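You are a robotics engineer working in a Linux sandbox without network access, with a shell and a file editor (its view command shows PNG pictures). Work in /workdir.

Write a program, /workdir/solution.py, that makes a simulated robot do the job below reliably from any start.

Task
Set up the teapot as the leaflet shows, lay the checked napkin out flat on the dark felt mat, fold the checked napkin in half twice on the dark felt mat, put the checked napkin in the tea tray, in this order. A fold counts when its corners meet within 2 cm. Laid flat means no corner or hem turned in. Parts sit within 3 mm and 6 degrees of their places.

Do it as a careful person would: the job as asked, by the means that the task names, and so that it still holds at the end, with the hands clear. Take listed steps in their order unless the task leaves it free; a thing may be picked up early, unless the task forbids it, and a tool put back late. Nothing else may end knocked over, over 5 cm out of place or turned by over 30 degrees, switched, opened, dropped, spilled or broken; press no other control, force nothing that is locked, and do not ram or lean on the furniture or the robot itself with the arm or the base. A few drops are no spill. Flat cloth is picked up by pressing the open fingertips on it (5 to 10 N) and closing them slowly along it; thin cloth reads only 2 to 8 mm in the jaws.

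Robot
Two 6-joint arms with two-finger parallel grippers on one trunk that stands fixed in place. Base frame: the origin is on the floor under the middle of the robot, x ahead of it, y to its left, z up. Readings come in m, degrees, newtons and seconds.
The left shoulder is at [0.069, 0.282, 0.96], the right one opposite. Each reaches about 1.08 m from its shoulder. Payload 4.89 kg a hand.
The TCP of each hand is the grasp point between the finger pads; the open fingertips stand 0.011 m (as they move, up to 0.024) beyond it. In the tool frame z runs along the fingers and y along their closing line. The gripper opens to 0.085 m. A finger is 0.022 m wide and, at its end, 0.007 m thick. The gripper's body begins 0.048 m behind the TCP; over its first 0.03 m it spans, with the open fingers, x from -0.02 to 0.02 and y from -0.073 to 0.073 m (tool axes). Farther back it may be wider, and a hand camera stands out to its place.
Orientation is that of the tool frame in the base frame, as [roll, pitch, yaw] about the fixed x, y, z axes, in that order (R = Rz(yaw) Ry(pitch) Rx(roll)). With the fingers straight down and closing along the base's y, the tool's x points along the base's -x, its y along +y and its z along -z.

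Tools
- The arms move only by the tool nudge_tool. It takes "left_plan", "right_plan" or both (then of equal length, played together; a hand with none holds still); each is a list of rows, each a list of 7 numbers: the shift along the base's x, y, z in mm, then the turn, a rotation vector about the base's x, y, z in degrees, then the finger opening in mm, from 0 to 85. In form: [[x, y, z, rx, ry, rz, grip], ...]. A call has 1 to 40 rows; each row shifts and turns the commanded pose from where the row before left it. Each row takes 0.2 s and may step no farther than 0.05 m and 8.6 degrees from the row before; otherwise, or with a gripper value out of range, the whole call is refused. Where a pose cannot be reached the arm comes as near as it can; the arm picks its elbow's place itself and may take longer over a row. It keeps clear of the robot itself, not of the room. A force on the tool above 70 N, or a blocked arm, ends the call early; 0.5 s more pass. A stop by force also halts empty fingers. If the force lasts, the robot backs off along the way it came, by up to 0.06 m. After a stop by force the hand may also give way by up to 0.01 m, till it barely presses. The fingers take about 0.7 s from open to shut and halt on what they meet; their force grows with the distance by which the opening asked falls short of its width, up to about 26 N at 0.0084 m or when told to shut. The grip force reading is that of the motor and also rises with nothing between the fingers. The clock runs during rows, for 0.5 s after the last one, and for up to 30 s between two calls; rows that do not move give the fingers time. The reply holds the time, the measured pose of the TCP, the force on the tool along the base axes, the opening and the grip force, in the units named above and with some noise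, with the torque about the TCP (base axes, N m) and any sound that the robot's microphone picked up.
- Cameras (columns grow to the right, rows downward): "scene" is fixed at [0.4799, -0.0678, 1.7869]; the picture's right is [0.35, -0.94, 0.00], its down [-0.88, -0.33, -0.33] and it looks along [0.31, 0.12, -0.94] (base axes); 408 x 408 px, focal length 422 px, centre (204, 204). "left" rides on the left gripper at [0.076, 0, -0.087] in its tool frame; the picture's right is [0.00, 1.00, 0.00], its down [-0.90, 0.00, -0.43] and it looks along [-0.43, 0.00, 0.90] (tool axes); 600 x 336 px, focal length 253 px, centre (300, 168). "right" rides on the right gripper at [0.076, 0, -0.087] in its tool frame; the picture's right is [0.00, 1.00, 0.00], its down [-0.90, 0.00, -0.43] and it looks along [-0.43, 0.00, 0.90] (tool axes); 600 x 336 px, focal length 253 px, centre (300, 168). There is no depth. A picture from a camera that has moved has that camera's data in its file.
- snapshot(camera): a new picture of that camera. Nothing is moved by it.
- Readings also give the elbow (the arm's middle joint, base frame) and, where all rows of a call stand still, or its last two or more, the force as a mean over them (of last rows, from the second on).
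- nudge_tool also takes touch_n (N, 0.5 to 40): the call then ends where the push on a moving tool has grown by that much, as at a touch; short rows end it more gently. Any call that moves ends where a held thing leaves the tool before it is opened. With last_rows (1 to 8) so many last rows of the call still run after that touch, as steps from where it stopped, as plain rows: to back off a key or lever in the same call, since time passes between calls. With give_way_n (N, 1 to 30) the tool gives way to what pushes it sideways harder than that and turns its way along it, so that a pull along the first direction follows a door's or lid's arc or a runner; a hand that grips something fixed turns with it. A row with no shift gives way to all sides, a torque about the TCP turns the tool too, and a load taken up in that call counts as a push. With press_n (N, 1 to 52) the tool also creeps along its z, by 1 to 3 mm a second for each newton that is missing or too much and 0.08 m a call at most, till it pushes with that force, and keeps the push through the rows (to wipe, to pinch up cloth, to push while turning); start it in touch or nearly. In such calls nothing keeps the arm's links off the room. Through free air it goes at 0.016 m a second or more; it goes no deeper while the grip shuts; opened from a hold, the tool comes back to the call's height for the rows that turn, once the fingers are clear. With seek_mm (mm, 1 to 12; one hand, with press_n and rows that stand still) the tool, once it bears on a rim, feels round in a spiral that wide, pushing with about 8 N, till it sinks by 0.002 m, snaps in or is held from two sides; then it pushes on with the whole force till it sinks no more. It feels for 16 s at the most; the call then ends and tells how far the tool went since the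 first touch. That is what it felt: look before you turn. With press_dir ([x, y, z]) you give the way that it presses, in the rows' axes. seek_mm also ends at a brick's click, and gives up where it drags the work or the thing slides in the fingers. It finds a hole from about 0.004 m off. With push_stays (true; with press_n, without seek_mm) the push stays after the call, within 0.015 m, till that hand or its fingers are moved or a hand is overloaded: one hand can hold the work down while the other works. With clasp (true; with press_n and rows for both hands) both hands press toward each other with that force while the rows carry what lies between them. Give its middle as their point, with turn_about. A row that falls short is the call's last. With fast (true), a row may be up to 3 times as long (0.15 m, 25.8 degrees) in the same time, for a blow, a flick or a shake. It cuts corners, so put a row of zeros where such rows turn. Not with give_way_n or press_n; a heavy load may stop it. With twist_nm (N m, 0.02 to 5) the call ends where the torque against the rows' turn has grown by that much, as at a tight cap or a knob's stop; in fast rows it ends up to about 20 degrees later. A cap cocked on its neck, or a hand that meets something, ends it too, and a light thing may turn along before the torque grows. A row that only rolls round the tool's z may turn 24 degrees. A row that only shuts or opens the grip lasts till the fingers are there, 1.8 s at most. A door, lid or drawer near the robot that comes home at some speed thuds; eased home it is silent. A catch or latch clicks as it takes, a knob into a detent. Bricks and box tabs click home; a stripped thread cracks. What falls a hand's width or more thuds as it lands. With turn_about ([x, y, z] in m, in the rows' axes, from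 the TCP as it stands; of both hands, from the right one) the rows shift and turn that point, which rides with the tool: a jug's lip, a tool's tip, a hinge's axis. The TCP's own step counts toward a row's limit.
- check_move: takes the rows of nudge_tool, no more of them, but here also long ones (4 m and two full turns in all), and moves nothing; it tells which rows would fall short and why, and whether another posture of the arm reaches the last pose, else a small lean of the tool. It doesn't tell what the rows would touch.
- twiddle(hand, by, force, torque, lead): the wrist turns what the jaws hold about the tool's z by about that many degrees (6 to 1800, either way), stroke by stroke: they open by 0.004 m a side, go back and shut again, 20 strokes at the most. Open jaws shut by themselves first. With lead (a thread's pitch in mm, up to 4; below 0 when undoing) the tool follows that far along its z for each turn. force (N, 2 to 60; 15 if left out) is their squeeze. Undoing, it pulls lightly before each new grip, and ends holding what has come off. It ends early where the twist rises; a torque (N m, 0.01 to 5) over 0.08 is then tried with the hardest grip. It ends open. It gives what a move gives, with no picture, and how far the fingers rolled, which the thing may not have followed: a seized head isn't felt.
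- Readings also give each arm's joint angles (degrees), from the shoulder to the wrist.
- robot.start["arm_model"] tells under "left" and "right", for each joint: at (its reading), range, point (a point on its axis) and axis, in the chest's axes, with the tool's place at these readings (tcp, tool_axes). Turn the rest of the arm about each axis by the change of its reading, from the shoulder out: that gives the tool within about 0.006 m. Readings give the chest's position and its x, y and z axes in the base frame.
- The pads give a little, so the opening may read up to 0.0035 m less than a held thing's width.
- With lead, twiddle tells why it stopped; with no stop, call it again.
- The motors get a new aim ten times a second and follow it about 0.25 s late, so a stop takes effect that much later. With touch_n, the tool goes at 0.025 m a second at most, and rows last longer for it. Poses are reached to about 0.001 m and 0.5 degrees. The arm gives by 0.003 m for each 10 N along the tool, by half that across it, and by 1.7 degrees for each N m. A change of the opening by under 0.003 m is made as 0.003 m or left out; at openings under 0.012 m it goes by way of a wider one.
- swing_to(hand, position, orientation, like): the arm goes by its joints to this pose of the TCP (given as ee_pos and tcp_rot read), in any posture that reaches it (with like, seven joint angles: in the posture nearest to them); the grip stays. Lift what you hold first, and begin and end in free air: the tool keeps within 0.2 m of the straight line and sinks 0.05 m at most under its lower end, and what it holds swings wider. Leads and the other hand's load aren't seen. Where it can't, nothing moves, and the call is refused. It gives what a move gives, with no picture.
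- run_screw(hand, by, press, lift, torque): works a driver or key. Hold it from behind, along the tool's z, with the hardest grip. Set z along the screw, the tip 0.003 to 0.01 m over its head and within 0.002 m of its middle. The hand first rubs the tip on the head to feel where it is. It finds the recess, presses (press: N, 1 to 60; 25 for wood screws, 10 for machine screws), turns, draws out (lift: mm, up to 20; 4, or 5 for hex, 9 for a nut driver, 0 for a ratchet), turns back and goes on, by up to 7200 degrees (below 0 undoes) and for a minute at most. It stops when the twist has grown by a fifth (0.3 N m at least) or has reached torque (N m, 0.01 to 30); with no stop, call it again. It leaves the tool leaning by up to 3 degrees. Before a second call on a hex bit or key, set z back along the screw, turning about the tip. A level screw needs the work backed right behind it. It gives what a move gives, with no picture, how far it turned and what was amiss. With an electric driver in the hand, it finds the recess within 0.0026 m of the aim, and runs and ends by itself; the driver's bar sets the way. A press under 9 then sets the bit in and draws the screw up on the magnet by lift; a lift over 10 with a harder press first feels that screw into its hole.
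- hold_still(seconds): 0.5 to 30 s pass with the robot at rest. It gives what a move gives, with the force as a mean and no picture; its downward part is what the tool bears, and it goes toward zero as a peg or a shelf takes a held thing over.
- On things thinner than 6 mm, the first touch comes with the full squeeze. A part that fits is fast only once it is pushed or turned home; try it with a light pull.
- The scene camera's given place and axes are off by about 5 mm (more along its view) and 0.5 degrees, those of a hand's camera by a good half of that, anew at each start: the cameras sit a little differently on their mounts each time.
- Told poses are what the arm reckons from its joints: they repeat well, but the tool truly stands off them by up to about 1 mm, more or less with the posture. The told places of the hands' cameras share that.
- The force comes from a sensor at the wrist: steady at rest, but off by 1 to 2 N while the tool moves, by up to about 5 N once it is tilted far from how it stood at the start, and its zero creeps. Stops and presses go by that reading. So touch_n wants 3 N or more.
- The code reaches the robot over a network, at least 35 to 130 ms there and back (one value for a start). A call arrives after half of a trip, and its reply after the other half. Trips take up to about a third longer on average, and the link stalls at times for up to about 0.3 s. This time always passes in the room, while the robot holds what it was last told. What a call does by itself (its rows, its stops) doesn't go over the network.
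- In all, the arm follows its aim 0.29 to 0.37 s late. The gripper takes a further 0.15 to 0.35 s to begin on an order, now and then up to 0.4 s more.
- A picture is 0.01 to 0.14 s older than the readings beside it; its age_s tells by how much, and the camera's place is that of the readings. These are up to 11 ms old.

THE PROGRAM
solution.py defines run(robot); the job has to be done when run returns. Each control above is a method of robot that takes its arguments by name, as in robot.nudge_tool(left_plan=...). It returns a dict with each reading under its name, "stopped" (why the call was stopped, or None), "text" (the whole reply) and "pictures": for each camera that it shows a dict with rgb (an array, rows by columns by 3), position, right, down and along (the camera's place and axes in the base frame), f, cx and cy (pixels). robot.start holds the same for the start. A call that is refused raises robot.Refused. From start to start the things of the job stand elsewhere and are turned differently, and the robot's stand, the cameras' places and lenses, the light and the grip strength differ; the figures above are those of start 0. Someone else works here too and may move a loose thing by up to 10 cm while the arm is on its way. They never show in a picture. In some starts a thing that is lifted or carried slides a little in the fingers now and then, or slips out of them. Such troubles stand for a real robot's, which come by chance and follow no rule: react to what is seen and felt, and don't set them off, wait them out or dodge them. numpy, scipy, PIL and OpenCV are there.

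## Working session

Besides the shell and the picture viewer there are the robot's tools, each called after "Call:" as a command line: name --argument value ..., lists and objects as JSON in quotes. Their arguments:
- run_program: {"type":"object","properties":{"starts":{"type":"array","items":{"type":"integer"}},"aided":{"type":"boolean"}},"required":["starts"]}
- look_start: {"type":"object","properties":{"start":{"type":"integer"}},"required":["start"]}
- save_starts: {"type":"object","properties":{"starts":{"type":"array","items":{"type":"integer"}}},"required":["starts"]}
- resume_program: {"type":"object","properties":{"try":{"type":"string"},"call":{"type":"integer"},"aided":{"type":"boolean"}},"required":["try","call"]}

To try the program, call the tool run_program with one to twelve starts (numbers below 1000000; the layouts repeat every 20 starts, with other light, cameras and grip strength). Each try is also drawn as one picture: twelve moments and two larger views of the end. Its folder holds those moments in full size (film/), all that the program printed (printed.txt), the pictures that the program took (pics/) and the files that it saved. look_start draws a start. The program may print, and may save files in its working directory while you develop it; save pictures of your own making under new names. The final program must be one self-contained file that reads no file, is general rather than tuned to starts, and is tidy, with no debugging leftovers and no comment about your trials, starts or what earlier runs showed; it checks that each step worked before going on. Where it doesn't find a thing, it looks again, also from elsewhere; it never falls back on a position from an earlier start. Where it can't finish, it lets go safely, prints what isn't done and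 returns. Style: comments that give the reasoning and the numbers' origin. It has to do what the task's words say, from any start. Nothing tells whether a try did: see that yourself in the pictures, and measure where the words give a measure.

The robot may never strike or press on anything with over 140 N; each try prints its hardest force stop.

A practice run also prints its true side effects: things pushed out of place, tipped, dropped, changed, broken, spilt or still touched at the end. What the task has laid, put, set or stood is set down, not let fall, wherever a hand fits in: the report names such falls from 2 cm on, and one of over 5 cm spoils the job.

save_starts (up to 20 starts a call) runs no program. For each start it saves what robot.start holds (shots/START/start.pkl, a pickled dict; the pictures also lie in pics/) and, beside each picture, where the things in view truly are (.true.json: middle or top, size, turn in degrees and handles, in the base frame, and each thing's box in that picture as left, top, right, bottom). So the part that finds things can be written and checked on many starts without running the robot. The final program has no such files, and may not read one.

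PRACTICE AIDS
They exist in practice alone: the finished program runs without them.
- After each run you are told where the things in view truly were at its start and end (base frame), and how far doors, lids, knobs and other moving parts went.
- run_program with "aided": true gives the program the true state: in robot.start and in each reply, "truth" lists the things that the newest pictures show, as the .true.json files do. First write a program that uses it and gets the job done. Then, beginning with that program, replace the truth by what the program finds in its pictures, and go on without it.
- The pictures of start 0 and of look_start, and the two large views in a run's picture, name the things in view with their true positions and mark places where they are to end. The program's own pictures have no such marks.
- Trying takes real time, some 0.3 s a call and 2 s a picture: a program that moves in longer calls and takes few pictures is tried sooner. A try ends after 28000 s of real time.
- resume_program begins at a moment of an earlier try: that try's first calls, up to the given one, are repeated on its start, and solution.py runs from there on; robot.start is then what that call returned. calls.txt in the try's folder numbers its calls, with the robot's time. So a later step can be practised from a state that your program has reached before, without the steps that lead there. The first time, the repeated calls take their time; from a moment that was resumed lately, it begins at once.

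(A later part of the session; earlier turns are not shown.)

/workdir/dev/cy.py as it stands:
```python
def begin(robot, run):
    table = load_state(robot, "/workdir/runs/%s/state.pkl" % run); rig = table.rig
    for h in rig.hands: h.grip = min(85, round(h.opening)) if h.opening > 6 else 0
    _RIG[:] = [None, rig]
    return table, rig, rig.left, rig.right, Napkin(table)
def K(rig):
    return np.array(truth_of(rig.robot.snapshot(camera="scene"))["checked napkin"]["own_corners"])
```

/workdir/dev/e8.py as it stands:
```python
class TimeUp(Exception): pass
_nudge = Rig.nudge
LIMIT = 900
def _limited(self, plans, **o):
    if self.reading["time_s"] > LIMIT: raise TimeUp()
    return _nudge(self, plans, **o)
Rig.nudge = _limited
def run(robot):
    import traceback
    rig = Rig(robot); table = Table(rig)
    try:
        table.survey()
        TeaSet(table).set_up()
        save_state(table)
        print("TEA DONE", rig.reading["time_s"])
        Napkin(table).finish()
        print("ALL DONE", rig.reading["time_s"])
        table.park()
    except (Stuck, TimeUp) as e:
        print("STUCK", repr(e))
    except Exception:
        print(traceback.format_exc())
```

```bash
cd /workdir/dev; wc -l p*.py dbg.py e8.py cy.py lib.py; cat p1_core.py
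```

```text
   491 p1_core.py
   229 p2_things.py
   204 p3_table.py
   330 p4_tea.py
   140 p5_sheet.py
   542 p6_napkin.py
    99 dbg.py
    22 e8.py
     7 cy.py
    27 lib.py
  2091 total
import itertools

import cv2
import numpy as np
from scipy import ndimage
from scipy.interpolate import CubicSpline
from scipy.spatial.transform import Rotation

MM = 0.001
UP = np.array([0.0, 0.0, 1.0])
ROW_S = 0.2                  # duration of one row of nudge_tool
OPEN = 85.0                  # widest opening, mm
TABLE = 0.74                 # a standard table's height; a first guess that the hands' cameras refine


class Stuck(Exception):
    """A step that could not be done; the message says which."""


# ---------------------------------------------------------------- geometry

def unit(v):
    v = np.asarray(v, float)
    return v / (np.linalg.norm(v, axis=-1, keepdims=True) + 1e-12)


def wrap(degrees, period=360.0):
    return (degrees + period / 2) % period - period / 2


def ramp(value, none, full):
    return np.clip((value - none) / (full - none), 0, 1)


def heading(v):
    return np.degrees(np.arctan2(v[1], v[0]))


def toward(degrees):
    return np.array([np.cos(np.radians(degrees)), np.sin(np.radians(degrees)), 0.0])


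def at(xy, z):
    return np.array([xy[0], xy[1], z], float)


def apart(a, b):
    """Distance as seen from above."""
    return float(np.hypot(a[0] - b[0], a[1] - b[1]))


def turned(degrees):
    return Rotation.from_rotvec(np.asarray(degrees, float), degrees=True).as_matrix()


def turn_of(R):
    return Rotation.from_matrix(R).as_rotvec(degrees=True)


class Pose:
    """A rigid frame: origin p and axes R (columns)."""

    def __init__(self, p, R=None):
        self.p = np.array(p, float)
        self.R = np.eye(3) if R is None else R

    def __matmul__(self, other):
        return Pose(self.out(other.p), self.R @ other.R)

    def inverse(self):
        return Pose(-self.p @ self.R, self.R.T)

    def out(self, points):
        return np.asarray(points) @ self.R.T + self.p

    def into(self, points):
        return (np.asarray(points) - self.p) @ self.R

    def moved(self, shift):
        return Pose(self.p + shift, self.R)

    def raised(self, height):
        return self.moved(height * UP)

    @property
    def yaw(self):
        return heading(self.R[:, 0])

    @property
    def tilt(self):
        return np.degrees(np.arccos(np.clip(self.R[2, 2], -1, 1)))


def shifts_within(*limits, step=1.0):
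    """A grid of shifts up to these limits along x, y and z (mm), the smallest first."""
    grid = np.array(list(itertools.product(*(np.arange(-limit, limit + step / 2, step) for limit in limits))))
    return grid[np.argsort(np.linalg.norm(grid, axis=1))] * MM


def upright(p, yaw=0.0):
    return Pose(p, turned(yaw * UP))


FINGERS_DOWN = np.diag([-1.0, 1.0, -1.0])


def tool(p, yaw=0.0, lean=0.0, side=0.0):
    """Tool pose whose camera faces `yaw` and whose fingertips swing `lean` degrees that way.

    Leaning keeps the pads upright; `side` swings the fingertips to the left of `yaw`.
    """
    return Pose(p, turned(yaw * UP) @ turned([0, -lean, 0]) @ turned([side, 0, 0]) @ FINGERS_DOWN)


def yaw_and_swing(pose):
    """Splits a tool's orientation into a roll about the vertical and a swing away from it."""
    x, y, z, w = Rotation.from_matrix(pose.R @ FINGERS_DOWN).as_quat()
    yaw = wrap(2 * np.degrees(np.arctan2(z, w)))
    return yaw, turn_of(pose.R @ FINGERS_DOWN @ turned(-yaw * UP))


def between(a, b, shares):
    """Tool poses from a to b. The roll never passes 180 degrees, where the wrist has its stop."""
    (yaw_a, swing_a), (yaw_b, swing_b) = yaw_and_swing(a), yaw_and_swing(b)
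    return [Pose(a.p + s * (b.p - a.p), turned(swing_a + s * (swing_b - swing_a))
                 @ turned((yaw_a + s * (yaw_b - yaw_a)) * UP) @ FINGERS_DOWN) for s in shares]


def swept_angle(a, b):
    (yaw_a, swing_a), (yaw_b, swing_b) = yaw_and_swing(a), yaw_and_swing(b)
    return np.hypot(yaw_b - yaw_a, np.linalg.norm(swing_b - swing_a))


def tip_reach(opening):
    """How far the fingertips stand beyond the TCP: they ride on 57 mm parallel links,
    which gives the stated 11 mm when open and 24 mm when nearly shut."""
    sideways = 37.6 - (OPEN - opening) / 2
    return min(np.sqrt(57.15 ** 2 - sideways ** 2) - 32.5, 24.0) * MM


def tips_at(point, opening, yaw=0.0, lean=0.0, side=0.0):
    """Tool pose that has the middle between the fingertips at `point`."""
    pose = tool(point, yaw, lean, side)
    return pose.moved(-tip_reach(opening) * pose.R[:, 2])


# The gripper as boxes in the tool frame: (half x, inner y, outer y, from, to), in mm, with y
# counted from the pad's face and the last two from the fingertip back. Measured in the hand
# camera's pictures: pad, its backing, inner link, outer link.
FINGER_BOXES = np.array([(11, 0, 7, 0, 38), (8, 0, 13, 8, 40), (20, -4, 16, 36, 70), (18, 0, 33, 42, 75)]) * MM
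BODY_BOXES = np.array([((-20, -40, -80), (20, 40, -48)),        # knuckles, as stated
                       ((-42, -45, -200), (42, 45, -78)),       # housing and wrist
                       ((55, -24, -125), (105, 24, -72))]) * MM  # camera, with a margin


def gripper_boxes(opening):
    half, tip = opening * MM / 2, tip_reach(opening)
    boxes = []
    for x, inner, outer, start, end in FINGER_BOXES:
        boxes.append([(-x, half + inner, tip - end), (x, half + outer, tip - start)])
        boxes.append([(-x, -half - outer, tip - end), (x, -half - inner, tip - start)])
    return np.concatenate([boxes, BODY_BOXES])


def gripper_points(opening):
    """Points all over the gripper, for clearance checks."""
    grid = np.array(list(itertools.product((0, 0.5, 1), repeat=3)))
    return np.concatenate([low + grid * (high - low) for low, high in gripper_boxes(opening)])


# ---------------------------------------------------------------- pictures

# The hand camera in the tool frame; columns: right, down, along.
CAMERA = Pose([0.07645, 0.0, -0.087], np.array([[0, 1, 0], [-0.90259, 0, -0.4305], [-0.4305, 0, 0.90259]]).T)


def told_pose(picture):
    u, _, vt = np.linalg.svd(np.array([picture["right"], picture["down"], picture["along"]], float).T)
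    return Pose(picture["position"], u @ vt)


class View:
    """A picture with the pose of its camera and, for a hand's camera, of the gripper in it."""

    def __init__(self, picture, camera, gripper=None, opening=OPEN, cast=(0.0, 0.0)):
        self.rgb, self.cast = np.asarray(picture["rgb"]), cast
        self.smooth = cv2.GaussianBlur(self.rgb.astype(np.float32), (0, 0), 0.7)
        self.camera, self.gripper, self.opening = camera, gripper, opening
        self.f = picture["f"]
        self.centre = np.array([picture["cx"], picture["cy"]]) - 0.5
        self.size = np.array(self.rgb.shape[1::-1])
        self.cache = {}

    def pixel(self, points):
        q = self.camera.into(points)
        return q[..., :2] / np.maximum(q[..., 2:], 1e-3) * self.f + self.centre

    def ray(self, pixels):
        flat = (np.asarray(pixels, float) - self.centre) / self.f
        return unit(np.concatenate([flat, np.ones_like(flat[..., :1])], -1) @ self.camera.R.T)

    def on_level(self, pixels, z):
        ray = self.ray(pixels)
        return self.camera.p + ray * (z - self.camera.p[2]) / np.minimum(ray[..., 2:], -1e-3)

    def sample(self, image, pixels):
        """Values of `image` between its pixels; `pixels` has the shape (m, n, 2)."""
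        pixels = np.clip(pixels, -9, 9999).astype(np.float32)
        return np.concatenate([cv2.remap(image, part[..., 0], part[..., 1], cv2.INTER_LINEAR,
                                         borderMode=cv2.BORDER_REPLICATE)
                               for part in np.split(pixels, range(30000, len(pixels), 30000))])

    def tint(self):
        """Per pixel log(red / green) and log(blue / green), less the camera's colour cast."""
        log = np.log(self.smooth + 4)
        return log[..., 0] - log[..., 1] - self.cast[0], log[..., 2] - log[..., 1] - self.cast[1]

    def hidden(self):
        """The pixels that the hand's own fingers cover, and the picture's border."""
        if "hidden" not in self.cache:
            mask = np.pad(np.zeros(self.size[::-1] - 2, np.uint8), 1, constant_values=1)
            if self.gripper is not None:
                for box in gripper_boxes(self.opening)[:-2]:
                    corners = self.pixel(self.gripper.out(list(itertools.product(*box.T))))
                    cv2.fillConvexPoly(mask, cv2.convexHull(corners.round().astype(np.int32)), 1)
            self.cache["hidden"] = mask > 0
        return self.cache["hidden"]

    def colour(self, name):
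        """0 to 1 per pixel: how well it fits the named colour; 0.5 where the fingers are.

        Tints against the felt's grey: glaze (-0.36, 0.18), amber glass (0.3, -0.45),
        tray (0.21, -0.35), table (-0.15, -0.2), wax (0.05, -0.1).
        """
        if name not in self.cache:
            red, blue = self.tint()
            light = self.smooth.mean(2)
            if name == "blue":
                fit = ramp(blue - red, 0.12, 0.25)
            elif name == "warm":
                fit = ramp(red - blue, 0.25, 0.4)
            elif name == "green":
                fit = ramp(np.minimum(-red, -blue), 0.04, 0.1)
            elif name == "grey":
                fit = ramp(np.hypot(red, blue), 0.22, 0.13)
            elif name == "felt":  # lenient, as it is asked before the cast is known
                fit = ramp(light, 120, 95) * ramp(blue - red, 0.52, 0.4) * ramp(blue, -0.12, -0.07)
            elif name == "white":
                fit = ramp(self.smooth.min(2), 135, 175) * ramp(np.hypot(red, blue), 0.32, 0.22)
            else:  # "line": lighter than both its sides and under 12 mm wide
                width = int(self.f * 6 * MM / (self.camera.p[2] - TABLE)) * 2 + 3
                ground = cv2.morphologyEx(light, cv2.MORPH_OPEN, np.ones((width, width)))
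                fit = ramp(light / (ground + 1), 1.08, 1.3) * ramp(np.abs(red - blue), 0.25, 0.15)
            self.cache[name] = np.where(self.hidden(), 0.5, fit).astype(np.float32)
        return self.cache[name]

    def shows(self, points):
        """Which points lie in the picture and not behind the hand's own fingers."""
        pixels = self.pixel(points)
        shown = np.all((pixels > 2) & (pixels < self.size - 3), axis=-1)
        if self.gripper is not None:
            eye = self.gripper.into(self.camera.p)
            way = self.gripper.into(points) - eye + 1e-9
            for low, high in gripper_boxes(self.opening)[:-2]:
                a, b = (low - 0.7 * MM - eye) / way, (high + 0.7 * MM - eye) / way
                enters, leaves = np.minimum(a, b).max(-1), np.maximum(a, b).min(-1)
                shown &= (enters > leaves) | (enters > 1)
        return shown

    def normals(self, points, tangents):
        pixels = self.pixel(points)
        along = unit(self.pixel(points + 0.1 * MM * tangents) - pixels)
        return pixels, np.stack([-along[..., 1], along[..., 0]], -1)

    def edges_near(self, points, tangents, reach):
        """For each model edge point the colour edge nearest across it, within `reach` pixels."""
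        pixels, normals = self.normals(points, tangents)
        along = normals[:, ::-1] * [1, -1]
        steps = np.arange(-reach - 1, reach + 1.01, 0.5)
        line = pixels[:, None] + steps[:, None] * normals[:, None]
        colours = sum(self.sample(self.smooth, line + s * along[:, None]) for s in (-1.5, 0, 1.5)) / 3
        slope = np.linalg.norm(colours[:, 2:] - colours[:, :-2], axis=2)
        inner, steps = slope[:, 1:-1], steps[2:-2]
        peaks = inner * (inner >= slope[:, 2:]) * (inner >= slope[:, :-2])
        # The root keeps a strong edge nearby from drowning a weaker one in the right place.
        best = (np.sqrt(peaks) * np.exp(-0.5 * (steps / reach) ** 2)).argmax(1)
        rows = np.arange(len(best))
        a, b, c = (slope[rows, best + k] for k in range(3))
        offset = steps[best] + np.clip(0.25 * (a - c) / np.minimum(a - 2 * b + c, -1e-6), -0.5, 0.5)
        return pixels + offset[:, None] * normals, normals, peaks[rows, best] > 5.0  # grain stays under 5

    def edge_strength(self, pixels, normals, blur):
        """0 to 1: how clearly an edge runs across `normals` at `pixels`, give or take `blur` pixels."""
        if blur not in self.cache:
            gx, gy = (cv2.Sobel(self.smooth, cv2.CV_32F, *d, scale=1 / 8) for d in ((1, 0), (0, 1)))
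            tensor = np.dstack([(gx * gx).sum(2), 2 * (gx * gy).sum(2), (gy * gy).sum(2)])
            tensor /= tensor[..., :1] + tensor[..., 2:] + 10.0 ** 2  # 10 levels a pixel count half
            self.cache[blur] = cv2.GaussianBlur(tensor, (0, 0), blur)
        tensor = self.sample(self.cache[blur], pixels)
        nx, ny = normals[..., 0], normals[..., 1]
        lead = (tensor[..., 0] - tensor[..., 2]) * (nx * nx - ny * ny) + 2 * tensor[..., 1] * nx * ny
        return np.maximum(lead, 0)


def segments(ends, count):
    """Points and tangents spread over straight edges given by their ends."""
    a, b = ends[:, None, 0], ends[:, None, 1]
    points = a + (np.arange(count)[:, None] + 0.5) / count * (b - a)
    return points.reshape(-1, 3), np.repeat(unit(b - a)[:, 0], count, axis=0)


def fit_pose(view, outline, pose, spread, reaches):
    """Moves a model until its edges lie on the picture's.

    outline(pose) gives the visible edge points and tangents in the model's frame. `spread`
    says how far the pose may be off (3 shifts in mm, 3 turns in degrees; 0 pins it).
    Returns the pose and the share of the edge that was found within a pixel.
    """
    spread = np.asarray(spread, float) * [MM, MM, MM, 1, 1, 1]
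    free = np.flatnonzero(spread)

    def posed(x):
        change = np.zeros(6)
        change[free] = x * spread[free]
        return Pose(pose.p + change[:3], turned(change[3:]) @ pose.R)

    x, share = np.zeros(len(free)), 0.0
    for reach in reaches:
        now = posed(x)
        points, tangents = outline(now)
        if len(points) < 12:
            return now, 0.0
        edges, normals, found = view.edges_near(now.out(points), tangents @ now.R.T, reach)

        def gaps(x):
            return ((view.pixel(posed(x).out(points)) - edges) * normals).sum(1)

        gap = gaps(x)
        slope = np.stack([(gaps(x + 0.01 * e) - gap) / 0.01 for e in np.eye(len(x))], 1)
        step = np.zeros(len(x))
        for _ in range(6):
            # Neighbouring points err alike, so each counts as if it were 1.5 pixels off.
            weight = found / (1 + ((gap + slope @ step) / (reach / 3)) ** 2) / 1.5 ** 2
            step = -np.linalg.solve(slope.T @ (slope * weight[:, None]) + np.eye(len(x)), slope.T @ (weight * gap) + x)
        x = x + step
        share = np.mean(found & (np.abs(gap + slope @ step) < 1.0))
    return posed(x), share


# Edges of the open right-hand finger in the tool frame (mm), measured with a camera that
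# had been calibrated from many viewpoints. The other finger is their mirror image.
FINGER_EDGES = np.array([
    [(11.5, 48.9, -25), (11.5, 48.9, 3)], [(11.3, 44.0, -25), (11.3, 44.0, 3)],
    [(-10.8, 42.65, -25), (-10.8, 42.65, 5)], [(5, 42.2, 9.5), (-6, 42.2, 9.5)],
    [(11, 48.2, -26.7), (11, 44.6, -26.7)], [(11.2, 48.0, 7.2), (11.2, 44.0, 7.2)],
    [(17.5, 66.7, -54), (17.5, 67.9, -44.6)], [(6.4, 66.1, -32.4), (6.4, 61, -30.6)],
    [(7.9, 55.4, -22), (7.9, 55.4, -12)]]) * MM


def camera_on_tool(pictures):
    """Where a hand's camera truly sits, from the open fingers in its pictures.

    The told mount is some 3 mm off, and the parts fit with 1 mm to spare. The mean of
    several pictures keeps the fingers sharp and washes the background out.
    """
    mean = dict(pictures[0], rgb=np.mean([p["rgb"] for p in pictures], axis=0))
    view = View(mean, Pose(np.zeros(3)))
    points, tangents = segments(np.concatenate([FINGER_EDGES, FINGER_EDGES * [1, -1, 1]]), 10)
    told = CAMERA.inverse()
    shifts = shifts_within(8, 8, 13.6, step=0.8)
    pixels, normals = view.normals(told.out(points) + shifts[:, None], tangents @ told.R.T)
    rough = told.moved(shifts[view.edge_strength(pixels, normals, 1.0).mean(1).argmax()])
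    pose, share = fit_pose(view, lambda _: (points, tangents), rough, (3, 3, 3, 0.4, 0.4, 0.4), (2.5, 2, 1.5, 1.5))
    return pose.inverse(), share


# ---------------------------------------------------------------- the arms

class Hand:
    """One arm: its readings, what it can reach, its moves and its camera."""

    def __init__(self, rig, name):
        self.rig, self.name = rig, name
        self.side = 1 if name == "left" else -1
        self.grip = OPEN
        self.mount, self.cast = CAMERA, (0.0, 0.0)
        start = rig.reading
        # The camera's told place and the tool's differ by a steady fraction of a millimetre.
        # Everything is measured through the camera, so its version is the one to go by.
        self.bias = (told_pose(start["pictures"][name]) @ CAMERA.inverse()).p - start[name + "_ee_pos"]
        model = start["arm_model"][name]
        point, axis = np.array(model["point"]), np.array(model["axis"])

        def span(a, b):
            return np.linalg.norm(np.cross(point[b] - point[a], axis[1]))

        self.base = point[0] + start["chest position"]
        self.upper, self.fore, self.wrist = span(1, 3), span(3, 4), abs((point[6] - point[5]) @ axis[5])
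        self.inset = abs((point[5] - point[0]) @ axis[1])
        self.length = abs((model["tcp"] - point[5]) @ axis[6])

    @property
    def pose(self):
        reading = self.rig.reading
        return Pose(reading[self.name + "_ee_pos"] + self.bias,
                    Rotation.from_euler("xyz", reading[self.name + "_tcp_rot"], degrees=True).as_matrix())

    @property
    def opening(self):
        return self.rig.reading[self.name + "_grip_width"] / MM

    @property
    def force(self):
        return np.array(self.rig.reading[self.name + "_contact_force"])

    def slack(self, pose):
        """By how much the arm could stretch further at this pose; below 0 it is out of reach."""
        fingers = pose.R[:, 2]
        wrist = pose.p - self.length * fingers - self.base
        azimuth = heading(wrist) + self.side * np.degrees(np.arcsin(self.inset / max(apart(wrist, (0, 0)), 0.2)))
        across = toward(azimuth + 90)
        stretch = np.linalg.norm(wrist - (wrist @ across) * across - self.wrist * unit(np.cross(fingers, across)))
        if abs(yaw_and_swing(pose)[0] - azimuth) > 160:  # the last joint stops at 175 degrees
            return -1.0
        return self.upper + self.fore - stretch

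    def reaches(self, *poses, spare=4 * MM):
        return all(self.slack(pose) > spare for pose in poses)

    def go(self, *poses, **how):
        return self.rig.go({self: poses}, **how)

    def settle(self, pose, within=0.3 * MM):
        """A move ends up to 1 mm off; short moves after it take that out."""
        for _ in range(3):
            if np.linalg.norm(self.pose.p - pose.p) < within and swept_angle(self.pose, pose) < 0.3:
                break
            self.go(pose, speed=0.02, rest=1)

        self.rig.set_grips({self: opening})

    def picture(self):
        return self.rig.robot.snapshot(camera=self.name)["pictures"][self.name]

    def view(self, picture=None):
        picture = picture or self.picture()
        gripper = told_pose(picture) @ CAMERA.inverse()
        return View(picture, gripper @ self.mount, gripper, self.opening, self.cast)


class Rig:
    """The robot: turns lists of tool poses into rows and keeps the newest readings."""

    def __init__(self, robot):
        self.robot, self.reading, self.cast = robot, robot.start, (0.0, 0.0)
        self.left, self.right = self.hands = Hand(self, "left"), Hand(self, "right")

    def nudge(self, plans, **options):
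        """Plays rows, 40 to a call. Returns why the robot stopped early, or None."""
        for first in range(0, len(next(iter(plans.values()))), 40):
            rows = {hand.name + "_plan": np.asarray(plan, float)[first:first + 40].tolist()
                    for hand, plan in plans.items()}
            self.reading = self.robot.nudge_tool(**rows, **options)
            if self.reading["stopped"]:
                return self.reading["stopped"]
        return None

    def go(self, paths, speed=0.2, spin=35.0, rest=0, **options):
        """Takes each hand through its poses, all in step. speed: m/s, spin: degrees/s."""
        paths = {hand: [hand.pose, *poses] for hand, poses in paths.items()}
        seconds = np.max([[max(np.linalg.norm(b.p - a.p) / speed, swept_angle(a, b) / spin)
                           for a, b in zip(poses, poses[1:])] for poses in paths.values()], axis=0)
        clock = np.r_[0, np.cumsum(seconds + 1e-6)]
        ticks = np.interp(np.linspace(0, clock[-1], int(np.ceil(clock[-1] / ROW_S)) + 1), clock, range(len(clock)))
        plans = {}
        for hand, poses in paths.items():
            legs = np.minimum(ticks.astype(int), len(poses) - 2)
            stops = [between(poses[leg], poses[leg + 1], [tick - leg])[0] for leg, tick in zip(legs, ticks)]
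            plans[hand] = [[*(b.p - a.p) / MM, *turn_of(b.R @ a.R.T), hand.grip] for a, b in zip(stops, stops[1:])]
            plans[hand] += [[0] * 6 + [hand.grip]] * rest
        return self.nudge(plans, **options)

    def set_grips(self, openings):
        for hand, opening in openings.items():
            hand.grip = float(np.clip(opening, 0, OPEN))
        return self.nudge({hand: [[0] * 6 + [hand.grip]] * 2 for hand in openings})

    def scene(self):
        picture = self.robot.snapshot(camera="scene")["pictures"]["scene"]
        return View(picture, told_pose(picture), cast=self.cast)
```

```bash
cd /workdir/dev; cat p2_things.py
```

```text
# ---------------------------------------------------------------- the things and how to find them
# Sizes are in mm, measured in calibrated close-ups. A thing's frame has its origin in the
# middle of its foot and z up; the pot's x runs toward its handle.

def circle(radius, z, count=24):
    angle = np.arange(count) * 2 * np.pi / count
    return np.c_[radius * np.cos(angle), radius * np.sin(angle), np.full(count, z)] * MM


def rectangle(half_x, half_y, z):
    corners = np.array([(half_x, half_y, z), (-half_x, half_y, z), (-half_x, -half_y, z), (half_x, -half_y, z)])
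    return np.stack([corners, np.roll(corners, -1, axis=0)], 1) * MM


def resampled(line, step):
    line = np.array(line, float)
    run = np.r_[0, np.cumsum(np.linalg.norm(np.diff(line, axis=0), axis=1))]
    return np.stack([np.interp(np.arange(step / 2, run[-1], step), run, column) for column in line.T], 1)


def curve(corners):
    """A smooth (r, z) line through the corners, in steps of 0.05 mm."""
    r, z = np.array(corners, float).T
    heights = np.arange(z[0], z[-1], 0.05)
    return np.c_[CubicSpline(z, r)(heights), heights]


class Thing:
    """The shape and colours of something rigid.

    section: its cut through the axis as (r, z) corners; rings: circular edges (r, z);
    flanks: curved sides as (r, z) lines from the bottom up; tubes: (x, z, radius) lines;
    bars: straight edges; probes: (points, colour, wanted) for the rough search;
    posts: (x, y, radius, top) cylinders that enclose it, for clearance checks.
    """

    def __init__(self, name, probes, posts=(), section=None, rings=(), flanks=(), tubes=(), bars=None,
                 yaws=(0.0,), grid=3.0):
        self.name, self.probes, self.rings, self.bars, self.yaws = name, probes, rings, bars, yaws
        self.grid, self.posts = grid * MM, np.array(posts).reshape(-1, 4) * MM
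        self.flanks = [curve(flank) * MM for flank in flanks]
        self.tubes = [resampled(tube, 3.5) * MM for tube in tubes]
        self.solid = np.zeros((200, 140), np.uint8)  # half-millimetre cells, z by r
        if section is not None:
            cv2.fillPoly(self.solid, [np.round(np.array(section) * 2).astype(np.int32)], 1)
            self.solid = cv2.erode(self.solid, np.ones((3, 3)))
        self.turns = len(yaws) > 1

    def posts_at(self, pose):
        feet = pose.out(self.posts[:, :3] * (1, 1, 0))
        return np.c_[feet[:, :2], self.posts[:, 2], feet[:, 2] + self.posts[:, 3]]

    def blocks(self, points, eye):
        """Which points this thing hides from the eye, all in its own frame."""
        way = points[:, None] + unit(eye - points)[:, None] * np.arange(2, 120, 1.5)[:, None] * MM
        r, z = np.hypot(way[..., 0], way[..., 1]) * 2 / MM, way[..., 2] * 2 / MM
        inside = (z >= 0) & (self.solid[np.clip(z, 0, 199).astype(int), np.minimum(r, 139).astype(int)] > 0)
        for tube in self.tubes:
            for x, height, radius in tube[::2]:
                inside |= np.linalg.norm(way - (x, 0, height), axis=-1) < radius - 1 * MM
        return inside.any(1)

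    def edges(self, eye):
        """Points and tangents of the edges and silhouettes that face the eye, in its own frame."""
        found = [] if self.bars is None else [segments(self.bars, int(np.clip(apart(*self.bars[0]) / (4 * MM), 4, 40)))]
        for radius, z in self.rings:
            points = circle(radius, z, 48)
            found.append((points, unit(np.cross(UP, points))))
        for flank in self.flanks:
            dr, dz = unit(np.gradient(flank, axis=0)).T
            cosine = (flank[:, 0] + dr * (eye[2] - flank[:, 1]) / np.maximum(dz, 1e-3)) / apart(eye, (0, 0))
            real = np.abs(cosine) < 1
            for side in (1, -1) if real.any() else ():
                angle = np.radians(heading(eye)) + side * np.arccos(cosine[real])
                out = np.c_[np.cos(angle), np.sin(angle), 0 * angle]
                points = out * flank[real, :1] + UP * flank[real, 1:]
                tangents = unit(np.cross(out * dz[real, None] - UP * dr[real, None], eye - points))
                run = np.r_[0, np.cumsum(np.linalg.norm(np.diff(points, axis=0), axis=1))]
                spaced = np.unique(run // (3 * MM), return_index=True)[1]
                found.append((points[spaced], tangents[spaced]))
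        for tube in self.tubes:
            middle = np.c_[tube[:, 0], 0 * tube[:, 0], tube[:, 1]]
            along = unit(np.gradient(middle, axis=0))
            found += [(middle + side * tube[:, 2:] * unit(np.cross(along, eye - middle)), along) for side in (1, -1)]
        points, tangents = map(np.concatenate, zip(*found))
        seen = ~self.blocks(points, eye)
        return points[seen], tangents[seen]

    def outline(self, view, pose, others):
        """The edges that show in a picture; `others` are (thing, pose) pairs that may hide some."""
        points, tangents = self.edges(pose.into(view.camera.p))
        seen = view.shows(pose.out(points))
        for thing, place in others:
            seen &= ~thing.blocks(place.into(pose.out(points)), place.into(view.camera.p))
        return points[seen], tangents[seen]

    def fit(self, view, pose, spread, others=(), reaches=(4, 2.5, 1.5, 1.5)):
        return fit_pose(view, lambda now: self.outline(view, now, others), pose, spread, reaches)

    def seek(self, view, poses, spread, others=()):
        """Fits from the first of the poses and, if that leaves doubt, from those others that
        have the most edges under them. Returns the best pose and its share, as fit_pose does."""
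        best, best_share = self.fit(view, poses[0], spread, others)
        points, tangents = self.outline(view, poses[0], others)
        if best_share < 0.85 and len(points):
            spots, along = np.array([(pose.out(points), tangents @ pose.R.T) for pose in poses]).swapaxes(0, 1)
            for index in np.argsort(-view.edge_strength(*view.normals(spots, along), 1.0).mean(1))[:24:4]:
                pose, share = self.fit(view, poses[index], spread, others)
                if share > best_share + 0.06:
                    best, best_share = pose, share
        return best, best_share

    def likeness(self, view, places, R):
        """0 to 1 for each of the places: how well the colours there fit this thing."""
        score = np.ones(len(places))
        for points, colour, wanted in self.probes:
            alive = np.flatnonzero(score > 0.08)
            score[score <= 0.08] = 0
            if len(alive):
                spots = places[alive, None] + points @ R.T
                if colour == "edge":
                    pixels, normals = view.normals(spots, np.cross(UP, points) @ R.T / MM / 25)
                    share = ramp(view.edge_strength(pixels, normals, 1.0).mean(1), 0.0, 0.6)
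                else:
                    share = view.sample(view.colour(colour), view.pixel(spots)).mean(1)
                score[alive] *= share if wanted else 1 - share
        return score

    def candidates(self, view, low, high, z, count=4):
        """The likeliest upright poses with the foot at height z, between the corners low and high."""
        x, y = np.meshgrid(np.arange(low[0], high[0], self.grid), np.arange(low[1], high[1], self.grid))
        places = np.c_[x.ravel(), y.ravel(), np.full(x.size, z)]
        first, colour, _ = self.probes[0]  # the first probe does not depend on the turn: a quick sieve
        places = places[view.sample(view.colour(colour), view.pixel(places[:, None] + first)).mean(1) > 0.3]
        scores = np.array([self.likeness(view, places, turned(yaw * UP)) for yaw in self.yaws])
        found = []
        while len(found) < count and scores.size and scores.max() > 0:
            turn, place = np.unravel_index(scores.argmax(), scores.shape)
            found.append((upright(places[place], self.yaws[turn]), scores.max()))
            scores[:, np.linalg.norm(places - places[place], axis=1) < 15 * MM] = 0
        return found


def all_round(points):
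    """The points and their copies at each quarter turn."""
    return np.concatenate([np.array(points) @ turned(yaw * UP).T for yaw in (0, 90, 180, 270)]) * MM


def spokes(radii, z, beside=0.0):
    """Points along the four arms of the cross, or that far beside them."""
    return all_round([(r, side * beside, z) for r in radii for side in ((1, -1) if beside else (0,))])


def line_points(*points):
    return np.array(points, float) * MM


WARMER = Thing("warmer",
               probes=[(circle(53, 44, 12), "blue", True), (circle(25, 30, 12), "blue", True),
                       (circle(80, 20), "blue", False), (circle(56, 44), "edge", True)],
               section=[(0, 0), (56, 0), (56, 44), (50, 44), (50, 6), (0, 6)], rings=[(55.9, 44), (49.8, 44)],
               flanks=[[(55.9, 6), (55.9, 42)]],
               bars=all_round([[(50.3, y, 44), (55.3, y, 44)] for y in (3.7, -3.7)]),  # the notches
               posts=[(*circle(53, 0, 48)[k, :2] / MM, 4, 44) for k in range(48)])
GLASS = Thing("tealight glass",
              probes=[(circle(14, 11, 8), "warm", True), (circle(21, 12, 16), "warm", True),
                      (circle(40, 6, 8)[::2], "white", False), (circle(23.4, 12), "edge", True)],
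              section=[(0, 0), (22, 0), (23.4, 2), (23.4, 13), (20.5, 13), (20.5, 3), (0, 3)],
              rings=[(23.4, 13), (20.5, 13), (23.4, 2.2), (20.5, 2.6)], flanks=[[(23.4, 2), (23.4, 13)]],
              posts=[(0, 0, 23.5, 13)])
TEALIGHT = Thing("tealight",
                 probes=[(circle(7, 16, 6), "white", True), (circle(15, 16, 12), "white", True),
                         (circle(27, 16, 16), "white", False), (circle(19, 16), "edge", True)],
                 section=[(0, 0), (19, 0), (19, 16), (0, 16)], rings=[(19, 16), (19, 0.5)],
                 flanks=[[(19, 1), (19, 15)]], posts=[(0, 0, 19, 16)])
CROSS = Thing("warmer cross",
              probes=[(circle(1, 14, 3), "line", True), (spokes((12, 20, 28), 14), "line", True),
                      (spokes((38, 46, 55), 14), "line", True), (spokes((22, 45), 14, 12), "line", False),
                      (spokes((72,), 14), "line", False)],
              bars=all_round([*([(6, y, 14), (59, y, 14)] for y in (2, -2)), [(60, -1, 14), (60, 1, 14)]]),
              posts=[(*p[:2] / MM, 5, 14) for p in spokes(range(0, 57, 8), 0)], yaws=np.arange(0, 90, 4.0), grid=2.0)
POT_SIDE = [(31.5, 2.4), (42.5, 8.4), (46.5, 16.4), (49.3, 27.4), (48.4, 38.4), (45.4, 50.4), (37.3, 62.4)]
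POT = Thing("teapot",
            probes=[(circle(38, 62, 12), "blue", True), (circle(14, 76, 8), "blue", False),
                    (circle(25, 76), "edge", True), (circle(110, 40, 12), "blue", False),
                    (line_points((58, 0, 60), (66, 0, 60), (74, 0, 58), (80, 0, 45)), "blue", True),
                    (line_points((-60, 0, 32), (-68, 0, 42), (-75, 0, 56), (-81, 0, 66)), "blue", True),
                    (line_points((68, 16, 60), (68, -16, 60), (-72, 18, 48), (-72, -18, 48)), "blue", False)],
            section=[(0, 0), *POT_SIDE, (30, 69), (28, 76), (25, 76), (25, 68), (45, 40), (40, 8), (0, 4)],
            rings=[(25, 76)], flanks=[POT_SIDE],
            tubes=[[(46, 58.2, 5.6), (66.8, 60.3, 5.6), (74.7, 56.6, 5.6), (78.4, 50.6, 5.6), (79.4, 35.9, 5.6),
                    (74.8, 26.5, 5.6), (69.8, 24, 5.6), (52, 20.9, 5.6)],
                   [(-53.4, 26.8, 9.1), (-66.2, 34.6, 7.8), (-69.5, 40.4, 7.2), (-73.7, 57.1, 5.8), (-83.8, 69.7, 4.9)]],
            posts=[(0, 0, 50, 50), (0, 0, 44, 62), (0, 0, 32, 76), (55, 0, 7, 65), (67, 0, 7, 65), (79, 0, 7, 62),
                   (-58, 0, 10, 42), (-70, 0, 8, 60), (-81, 0, 7, 75)], yaws=np.arange(0, 360, 6.0))
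INFUSER = Thing("tea infuser",
                probes=[(circle(24.5, 60, 12), "grey", True), (circle(12, 60, 8), "grey", True),
                        (circle(24.5, 60), "line", True), (circle(27.5, 60), "edge", True),
                        (circle(21.7, 60), "edge", True), (circle(38, 60, 12), "blue", False)],
                section=[(0, 0), (21, 0), (23.8, 3), (23.8, 50), (27.5, 50.5), (27.5, 60), (21.7, 60), (21.7, 4), (0, 4)],
                rings=[(27.5, 60.2), (21.7, 60.2), (27.5, 50.5), (23.8, 3)], flanks=[[(23.8, 4), (23.8, 48)]],
                posts=[(0, 0, 27.5, 60)], grid=2.0)
LID = Thing("teapot lid",
            probes=[(circle(10, 20, 6), "blue", True), (circle(22, 12, 12), "blue", True),
                    (circle(38, 10, 16), "blue", False), (circle(28, 10), "edge", True)],
            section=[(0, 0), (20, 0), (20, 6), (28, 7), (28, 10.3), (6.5, 16), (8.5, 28), (7, 33), (0, 33)],
            rings=[(28, 10.3)], flanks=[[(6.6, 17), (8.6, 27), (8.2, 31)]], posts=[(0, 0, 28, 14), (0, 0, 9, 33)])

MAT_HALF, MAT_THICK = 180.0, 3.0
MAT = Thing("felt mat",
            probes=[(circle(120, 0, 12), "felt", True), (segments(rectangle(168, 168, 0), 8)[0], "felt", True),
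                    (segments(rectangle(192, 192, 0), 8)[0], "felt", False)],
            bars=rectangle(MAT_HALF, MAT_HALF, 0), yaws=np.arange(-45, 45, 5.0), grid=8.0)
TRAY_FLOOR, TRAY_INSIDE = 6.0, np.array([186.0, 111.0])
TRAY = Thing("tea tray",
             probes=[(circle(60, 6, 12), "warm", True), (segments(rectangle(185, 110, 24), 8)[0], "warm", True),
                     (segments(rectangle(215, 138, 10), 8)[0], "warm", False)],
             bars=rectangle(194, 119, 21), yaws=np.arange(-90, 90, 5.0), grid=8.0,
             posts=[(*p[:2] / MM, 7, 24) for p in segments(rectangle(190, 115, 0), 36)[0]])


def colour_cast(view, mat):
    """The tint that a camera gives the grey felt."""
    x, y = np.meshgrid(*[np.linspace(-0.16, 0.16, 25)] * 2)
    points = mat.out(np.c_[x.ravel(), y.ravel(), 0 * x.ravel()])
    pixels = view.pixel(points[view.shows(points)])[None]
    return tuple(float(np.median(view.sample(tint, pixels))) + old for tint, old in zip(view.tint(), view.cast))
```

```bash
cd /workdir/dev; cat p3_table.py
```

```text
# ---------------------------------------------------------------- what stands where

PARTS = (GLASS, TEALIGHT, CROSS, POT, INFUSER, LID)  # in the leaflet's order


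def note(*words):
    print(*words)


class Table:
    """Knows where things stand, finds them again, and moves the hands safely among them."""

    def __init__(self, rig):
        self.rig = rig
        self.place = {}                      # thing -> its pose when last seen
        self.level = {}                      # hand -> height of the felt as that arm reckons it
        self.scene_shift = np.zeros(3)       # what the scene camera's findings are off by
        self.front = 0.0                     # x of the table's near edge

    # -- surveying

    def parked(self, hand):
        """Beside and in front of the table, out of the scene camera's sight lines."""
        return tool((hand.base[0] + 0.36, hand.base[1] + hand.side * 0.03, hand.base[2] + 0.05))

    def park(self, *hands):
        for hand in hands or self.rig.hands:
            if np.linalg.norm(hand.pose.p - self.parked(hand).p) > 0.02:
                self.travel(hand, self.parked(hand))

    def scene(self):
        view = self.rig.scene()
        view.camera = view.camera.moved(self.scene_shift)
        return view

    def survey(self):
        """Calibrates the cameras and finds mat, tray, warmer and the loose parts."""
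        rig = self.rig
        rig.go({hand: [self.parked(hand)] for hand in rig.hands})
        view = self.scene()
        found = MAT.candidates(view, (0.5, -0.6), (1.1, 0.6), TABLE + MAT_THICK * MM, 1)
        if not found or found[0][1] < 0.3:
            raise Stuck("the felt mat is not to be seen")
        rough = MAT.fit(view, found[0][0], (10, 10, 0, 0, 0, 5))[0]
        rig.cast = colour_cast(view, rough)
        for hand in rig.hands:
            self.place[MAT] = self.calibrate(hand, rough)
        self.scene_shift = at(self.place[MAT].p - rough.p, 0)
        self.front = self.place[MAT].p[0] - (MAT_HALF + 35) * MM
        view = self.scene()
        middle = self.place[MAT].p
        found = TRAY.candidates(view, middle - (0.3, 0.7, 0), middle + (0.3, 0.7, 0), TABLE, 1)
        if not found or found[0][1] < 0.3:
            raise Stuck("the tea tray is not to be seen")
        self.place[TRAY] = TRAY.fit(view, found[0][0], (10, 10, 0, 0, 0, 5))[0]
        for thing in (WARMER, *PARTS):
            self.spot(thing, view)

    def calibrate(self, hand, mat):
        """Looks at the mat from two sides: the fingers tell the camera's mount, the mat's
        edges (a 36 cm square) its place and height, the felt the colour cast."""
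        pictures = [self.rig.robot.start["pictures"][hand.name]]
        for yaw, back, lean in ((-20, 0.12, 0), (-50, 0.17, 15)):
            hand.go(tool(mat.p - back * toward(hand.side * yaw) + 0.24 * UP, hand.side * yaw, lean), rest=1)
            pictures.append(hand.picture())
        hand.go(self.parked(hand))
        mount, share = camera_on_tool(pictures)
        if share > 0.5:
            hand.mount = mount
        views = [hand.view(picture) for picture in pictures[1:]]
        # The scene camera may be 2 cm off, and the tray's edge runs that near the mat's.
        fits = [max((MAT.fit(view, mat.moved(shift), (15, 15, 5, 0, 0, 3), reaches=(12, 8, 4, 2, 1.5, 1.5))
                     for shift in shifts_within(18, 18, 0, step=18)), key=lambda fit: fit[1])[0] for view in views]
        mat = upright(np.mean([fit.p for fit in fits], axis=0), fits[0].yaw)
        hand.cast = colour_cast(views[0], mat)
        self.level[hand] = mat.p[2]
        note("cal", hand.name, share, mount.p - CAMERA.p, [f.p for f in fits], hand.cast)
        return mat

    def ground(self, xy, hand=None):
        """Height of what lies under xy: felt, tray or bare table."""
        felt = self.level[hand or self.rig.right]
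        if np.all(np.abs(self.place[TRAY].into(at(xy, 0))[:2]) < TRAY_INSIDE * MM):
            return felt + (TRAY_FLOOR - MAT_THICK) * MM
        if np.all(np.abs(self.place[MAT].into(at(xy, 0))[:2]) < MAT_HALF * MM):
            return felt
        return felt - MAT_THICK * MM

    def spot(self, thing, view):
        """Looks for a thing in a scene picture, first where it last was. Tells whether it was found."""
        middle, last = self.place[MAT].p, self.place.get(thing)
        # Wood is as warm as amber glass, and the leaflet's drawings are as blue as the warmer.
        least = 0.7 if thing is GLASS else 0.45
        if last:
            for pose, score in thing.candidates(view, last.p - 0.008, last.p + 0.008, middle[2], 1):
                if score > least and abs(wrap(pose.yaw - last.yaw, 90 if thing is CROSS else 180)) * thing.turns < 10:
                    return True
        for pose, score in thing.candidates(view, middle - (0.25, 0.65, 0), middle + (0.25, 0.6, 0), middle[2], 8):
            if score > least and (thing is not WARMER or self.ground(pose.p) > self.ground(middle)):
                self.place[thing] = upright(at(pose.p, self.ground(pose.p)), pose.yaw)
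                return True
        return False

    def others(self, thing):
        return [(other, pose) for other, pose in self.place.items() if other is not thing and other.solid.any()]

    def measure(self, thing, view, near, radius, z=None):
        """The thing's exact pose in a hand's picture, searched within `radius` of `near`, or None."""
        best, best_share = None, 0.55
        for rough, score in thing.candidates(view, near - radius, near + radius, near[2] if z is None else z, 3):
            if score < 0.2 or best_share > 0.75:
                break
            for flip in (0, 180) if thing is POT else (0,):  # from afar, spout and handle look alike
                pose, share = thing.fit(view, upright(rough.p, rough.yaw + flip), (5, 5, 2, 3, 3, 5 * thing.turns),
                                        self.others(thing), reaches=(6, 4, 2.5, 1.5, 1.5))
                if share > best_share:
                    best, best_share = pose, share
        note("measure", thing.name, None if best is None else (best.p, best.yaw, best.tilt), best_share)
        return best

    def refit(self, thing, view, poses):
        """The exact pose of a thing that stands about as one of the poses does, or None."""
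        pose, share = thing.seek(view, poses, (2, 2, 2, 3, 3, 3 * thing.turns), self.others(thing))
        note("refit", thing.name, (pose.p - poses[0].p) / MM, turn_of(pose.R @ poses[0].R.T), share)
        return pose if share > 0.45 else None

    def search(self, thing):
        """Looks the table over with the hands' cameras for a part that the scene camera does not show."""
        middle = self.place[MAT].p
        for hand, aside in ((self.rig.right, 0.0), (self.rig.right, -0.28), (self.rig.left, 0.12), (self.rig.left, 0.35)):
            for ahead in (-0.1, 0.08):
                spot = middle + (ahead, aside, 0)
                self.travel(hand, tool(spot + (-0.05, 0, 0.17), 0, 5))
                view = hand.view()
                pose = self.measure(thing, view, spot, 0.2, self.ground(spot, hand))
                if pose:
                    self.place[thing] = pose
                    return
            self.park(hand)
        raise Stuck(f"the {thing.name} is not to be found")

    # -- keeping clear

    def posts(self, skip=()):
        return np.concatenate([thing.posts_at(pose) for thing, pose in self.place.items() if thing not in skip])

    def clearance(self, points, posts):
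        """Least distance from the points to the posts, or to the leaflet that leans back
        from about 8 cm behind the mat."""
        middle = self.place[MAT].p
        leaflet = middle[0] + (MAT_HALF + 70) * MM + 0.4 * (points[:, 2] - middle[2]) - points[:, 0]
        low, high = points.min(0) - 0.1, points.max(0) + 0.1
        posts = posts[np.all((posts[:, :2] > low[:2]) & (posts[:, :2] < high[:2]), axis=1)]
        gaps = np.maximum(np.linalg.norm(points[:, None, :2] - posts[:, :2], axis=2) - posts[:, 2],
                          points[:, None, 2] - posts[:, 3])
        return min(gaps.min(initial=0.1), leaflet.min())

    def route(self, start, via, goal, points, posts, margin):
        """Poses from start by way of `via` to goal, each raised as far as the posts ask, and those raises."""
        run = np.cumsum([0, apart(start.p, via), apart(via, goal.p) + 1e-6])
        shares = np.linspace(0, 1, int(max(run[2] / 0.015, swept_angle(start, goal) / 6, abs(start.p[2] - goal.p[2]) / 0.02)) + 2)
        poses = between(start, goal, shares)
        raises = []
        for pose, share in zip(poses, shares):
            pose.p[:2] = [np.interp(share * run[2], run, corners) for corners in zip(start.p[:2], via, goal.p[:2])]
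            spots = pose.out(points)
            near = posts[np.linalg.norm(posts[:, :2] - pose.p[:2], axis=1) < 0.2 + posts[:, 2]]
            over = np.linalg.norm(spots[:, None, :2] - near[:, :2], axis=2) < near[:, 2] + margin
            raises.append((near[:, 3] + 0.6 * margin - spots[:, 2:])[over].max(initial=0))
        # The arm rounds corners, so it climbs two steps early and not much steeper than 45 degrees.
        steps = np.abs(np.subtract.outer(*[np.arange(len(poses))] * 2))
        raises = (np.array(raises) - 0.02 * np.maximum(steps - 1, 0)).max(1)
        return [pose.raised(height) for pose, height in zip(poses, raises)], raises

    def travel(self, hand, goal, load=None, skip=(), land=True):
        """Goes to `goal` over or round what stands about; without `land` it stays above what is there.

        A load (points in the tool frame) goes by the lowest way, so that it does not fall far
        if it slips, and slowly over things: stretching out at 0.1 m/s, the arm sags by up to 1 cm.
        Returns why the move stopped early, or None.
        """
        start, posts, points = hand.pose, self.posts(skip), gripper_points(hand.opening)
        vias, margin, speed = [start.p[:2]], 25 * MM, 0.22
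        if load is not None:
            points, margin, speed = np.concatenate([points, load]), 22 * MM, 0.08
            middle, way = (start.p + goal.p) / 2, goal.p - start.p
            vias += [(middle + along * way + aside * unit(np.cross(UP, way)))[:2]
                     for along in (-0.5, -0.25, 0, 0.25, 0.5) for aside in (-0.18, -0.12, -0.06, 0.06, 0.12, 0.18)]

        def cost(route):
            poses, raises = route
            lengths = np.linalg.norm(np.diff([pose.p for pose in poses], axis=0), axis=1)
            beyond = min(pose.p[0] for pose in poses) < min(start.p[0], goal.p[0], self.front + 0.04) - 0.01
            return lengths @ (1 + (raises[1:] / 0.025) ** 2) + 10 * beyond + 10 * (not hand.reaches(*poses, spare=0))

        poses, raises = min((self.route(start, via, goal, points, posts, margin) for via in vias), key=cost)
        legs = [[poses[0]]] * bool(raises[0] > 3 * MM) + [poses[1:]] + [[goal]] * bool(land and raises[-1] > 0)
        for leg in legs:
            stopped = hand.go(*leg, speed=0.05 if load is not None and raises.any() else speed)
            if stopped:
                return stopped
        return None
```

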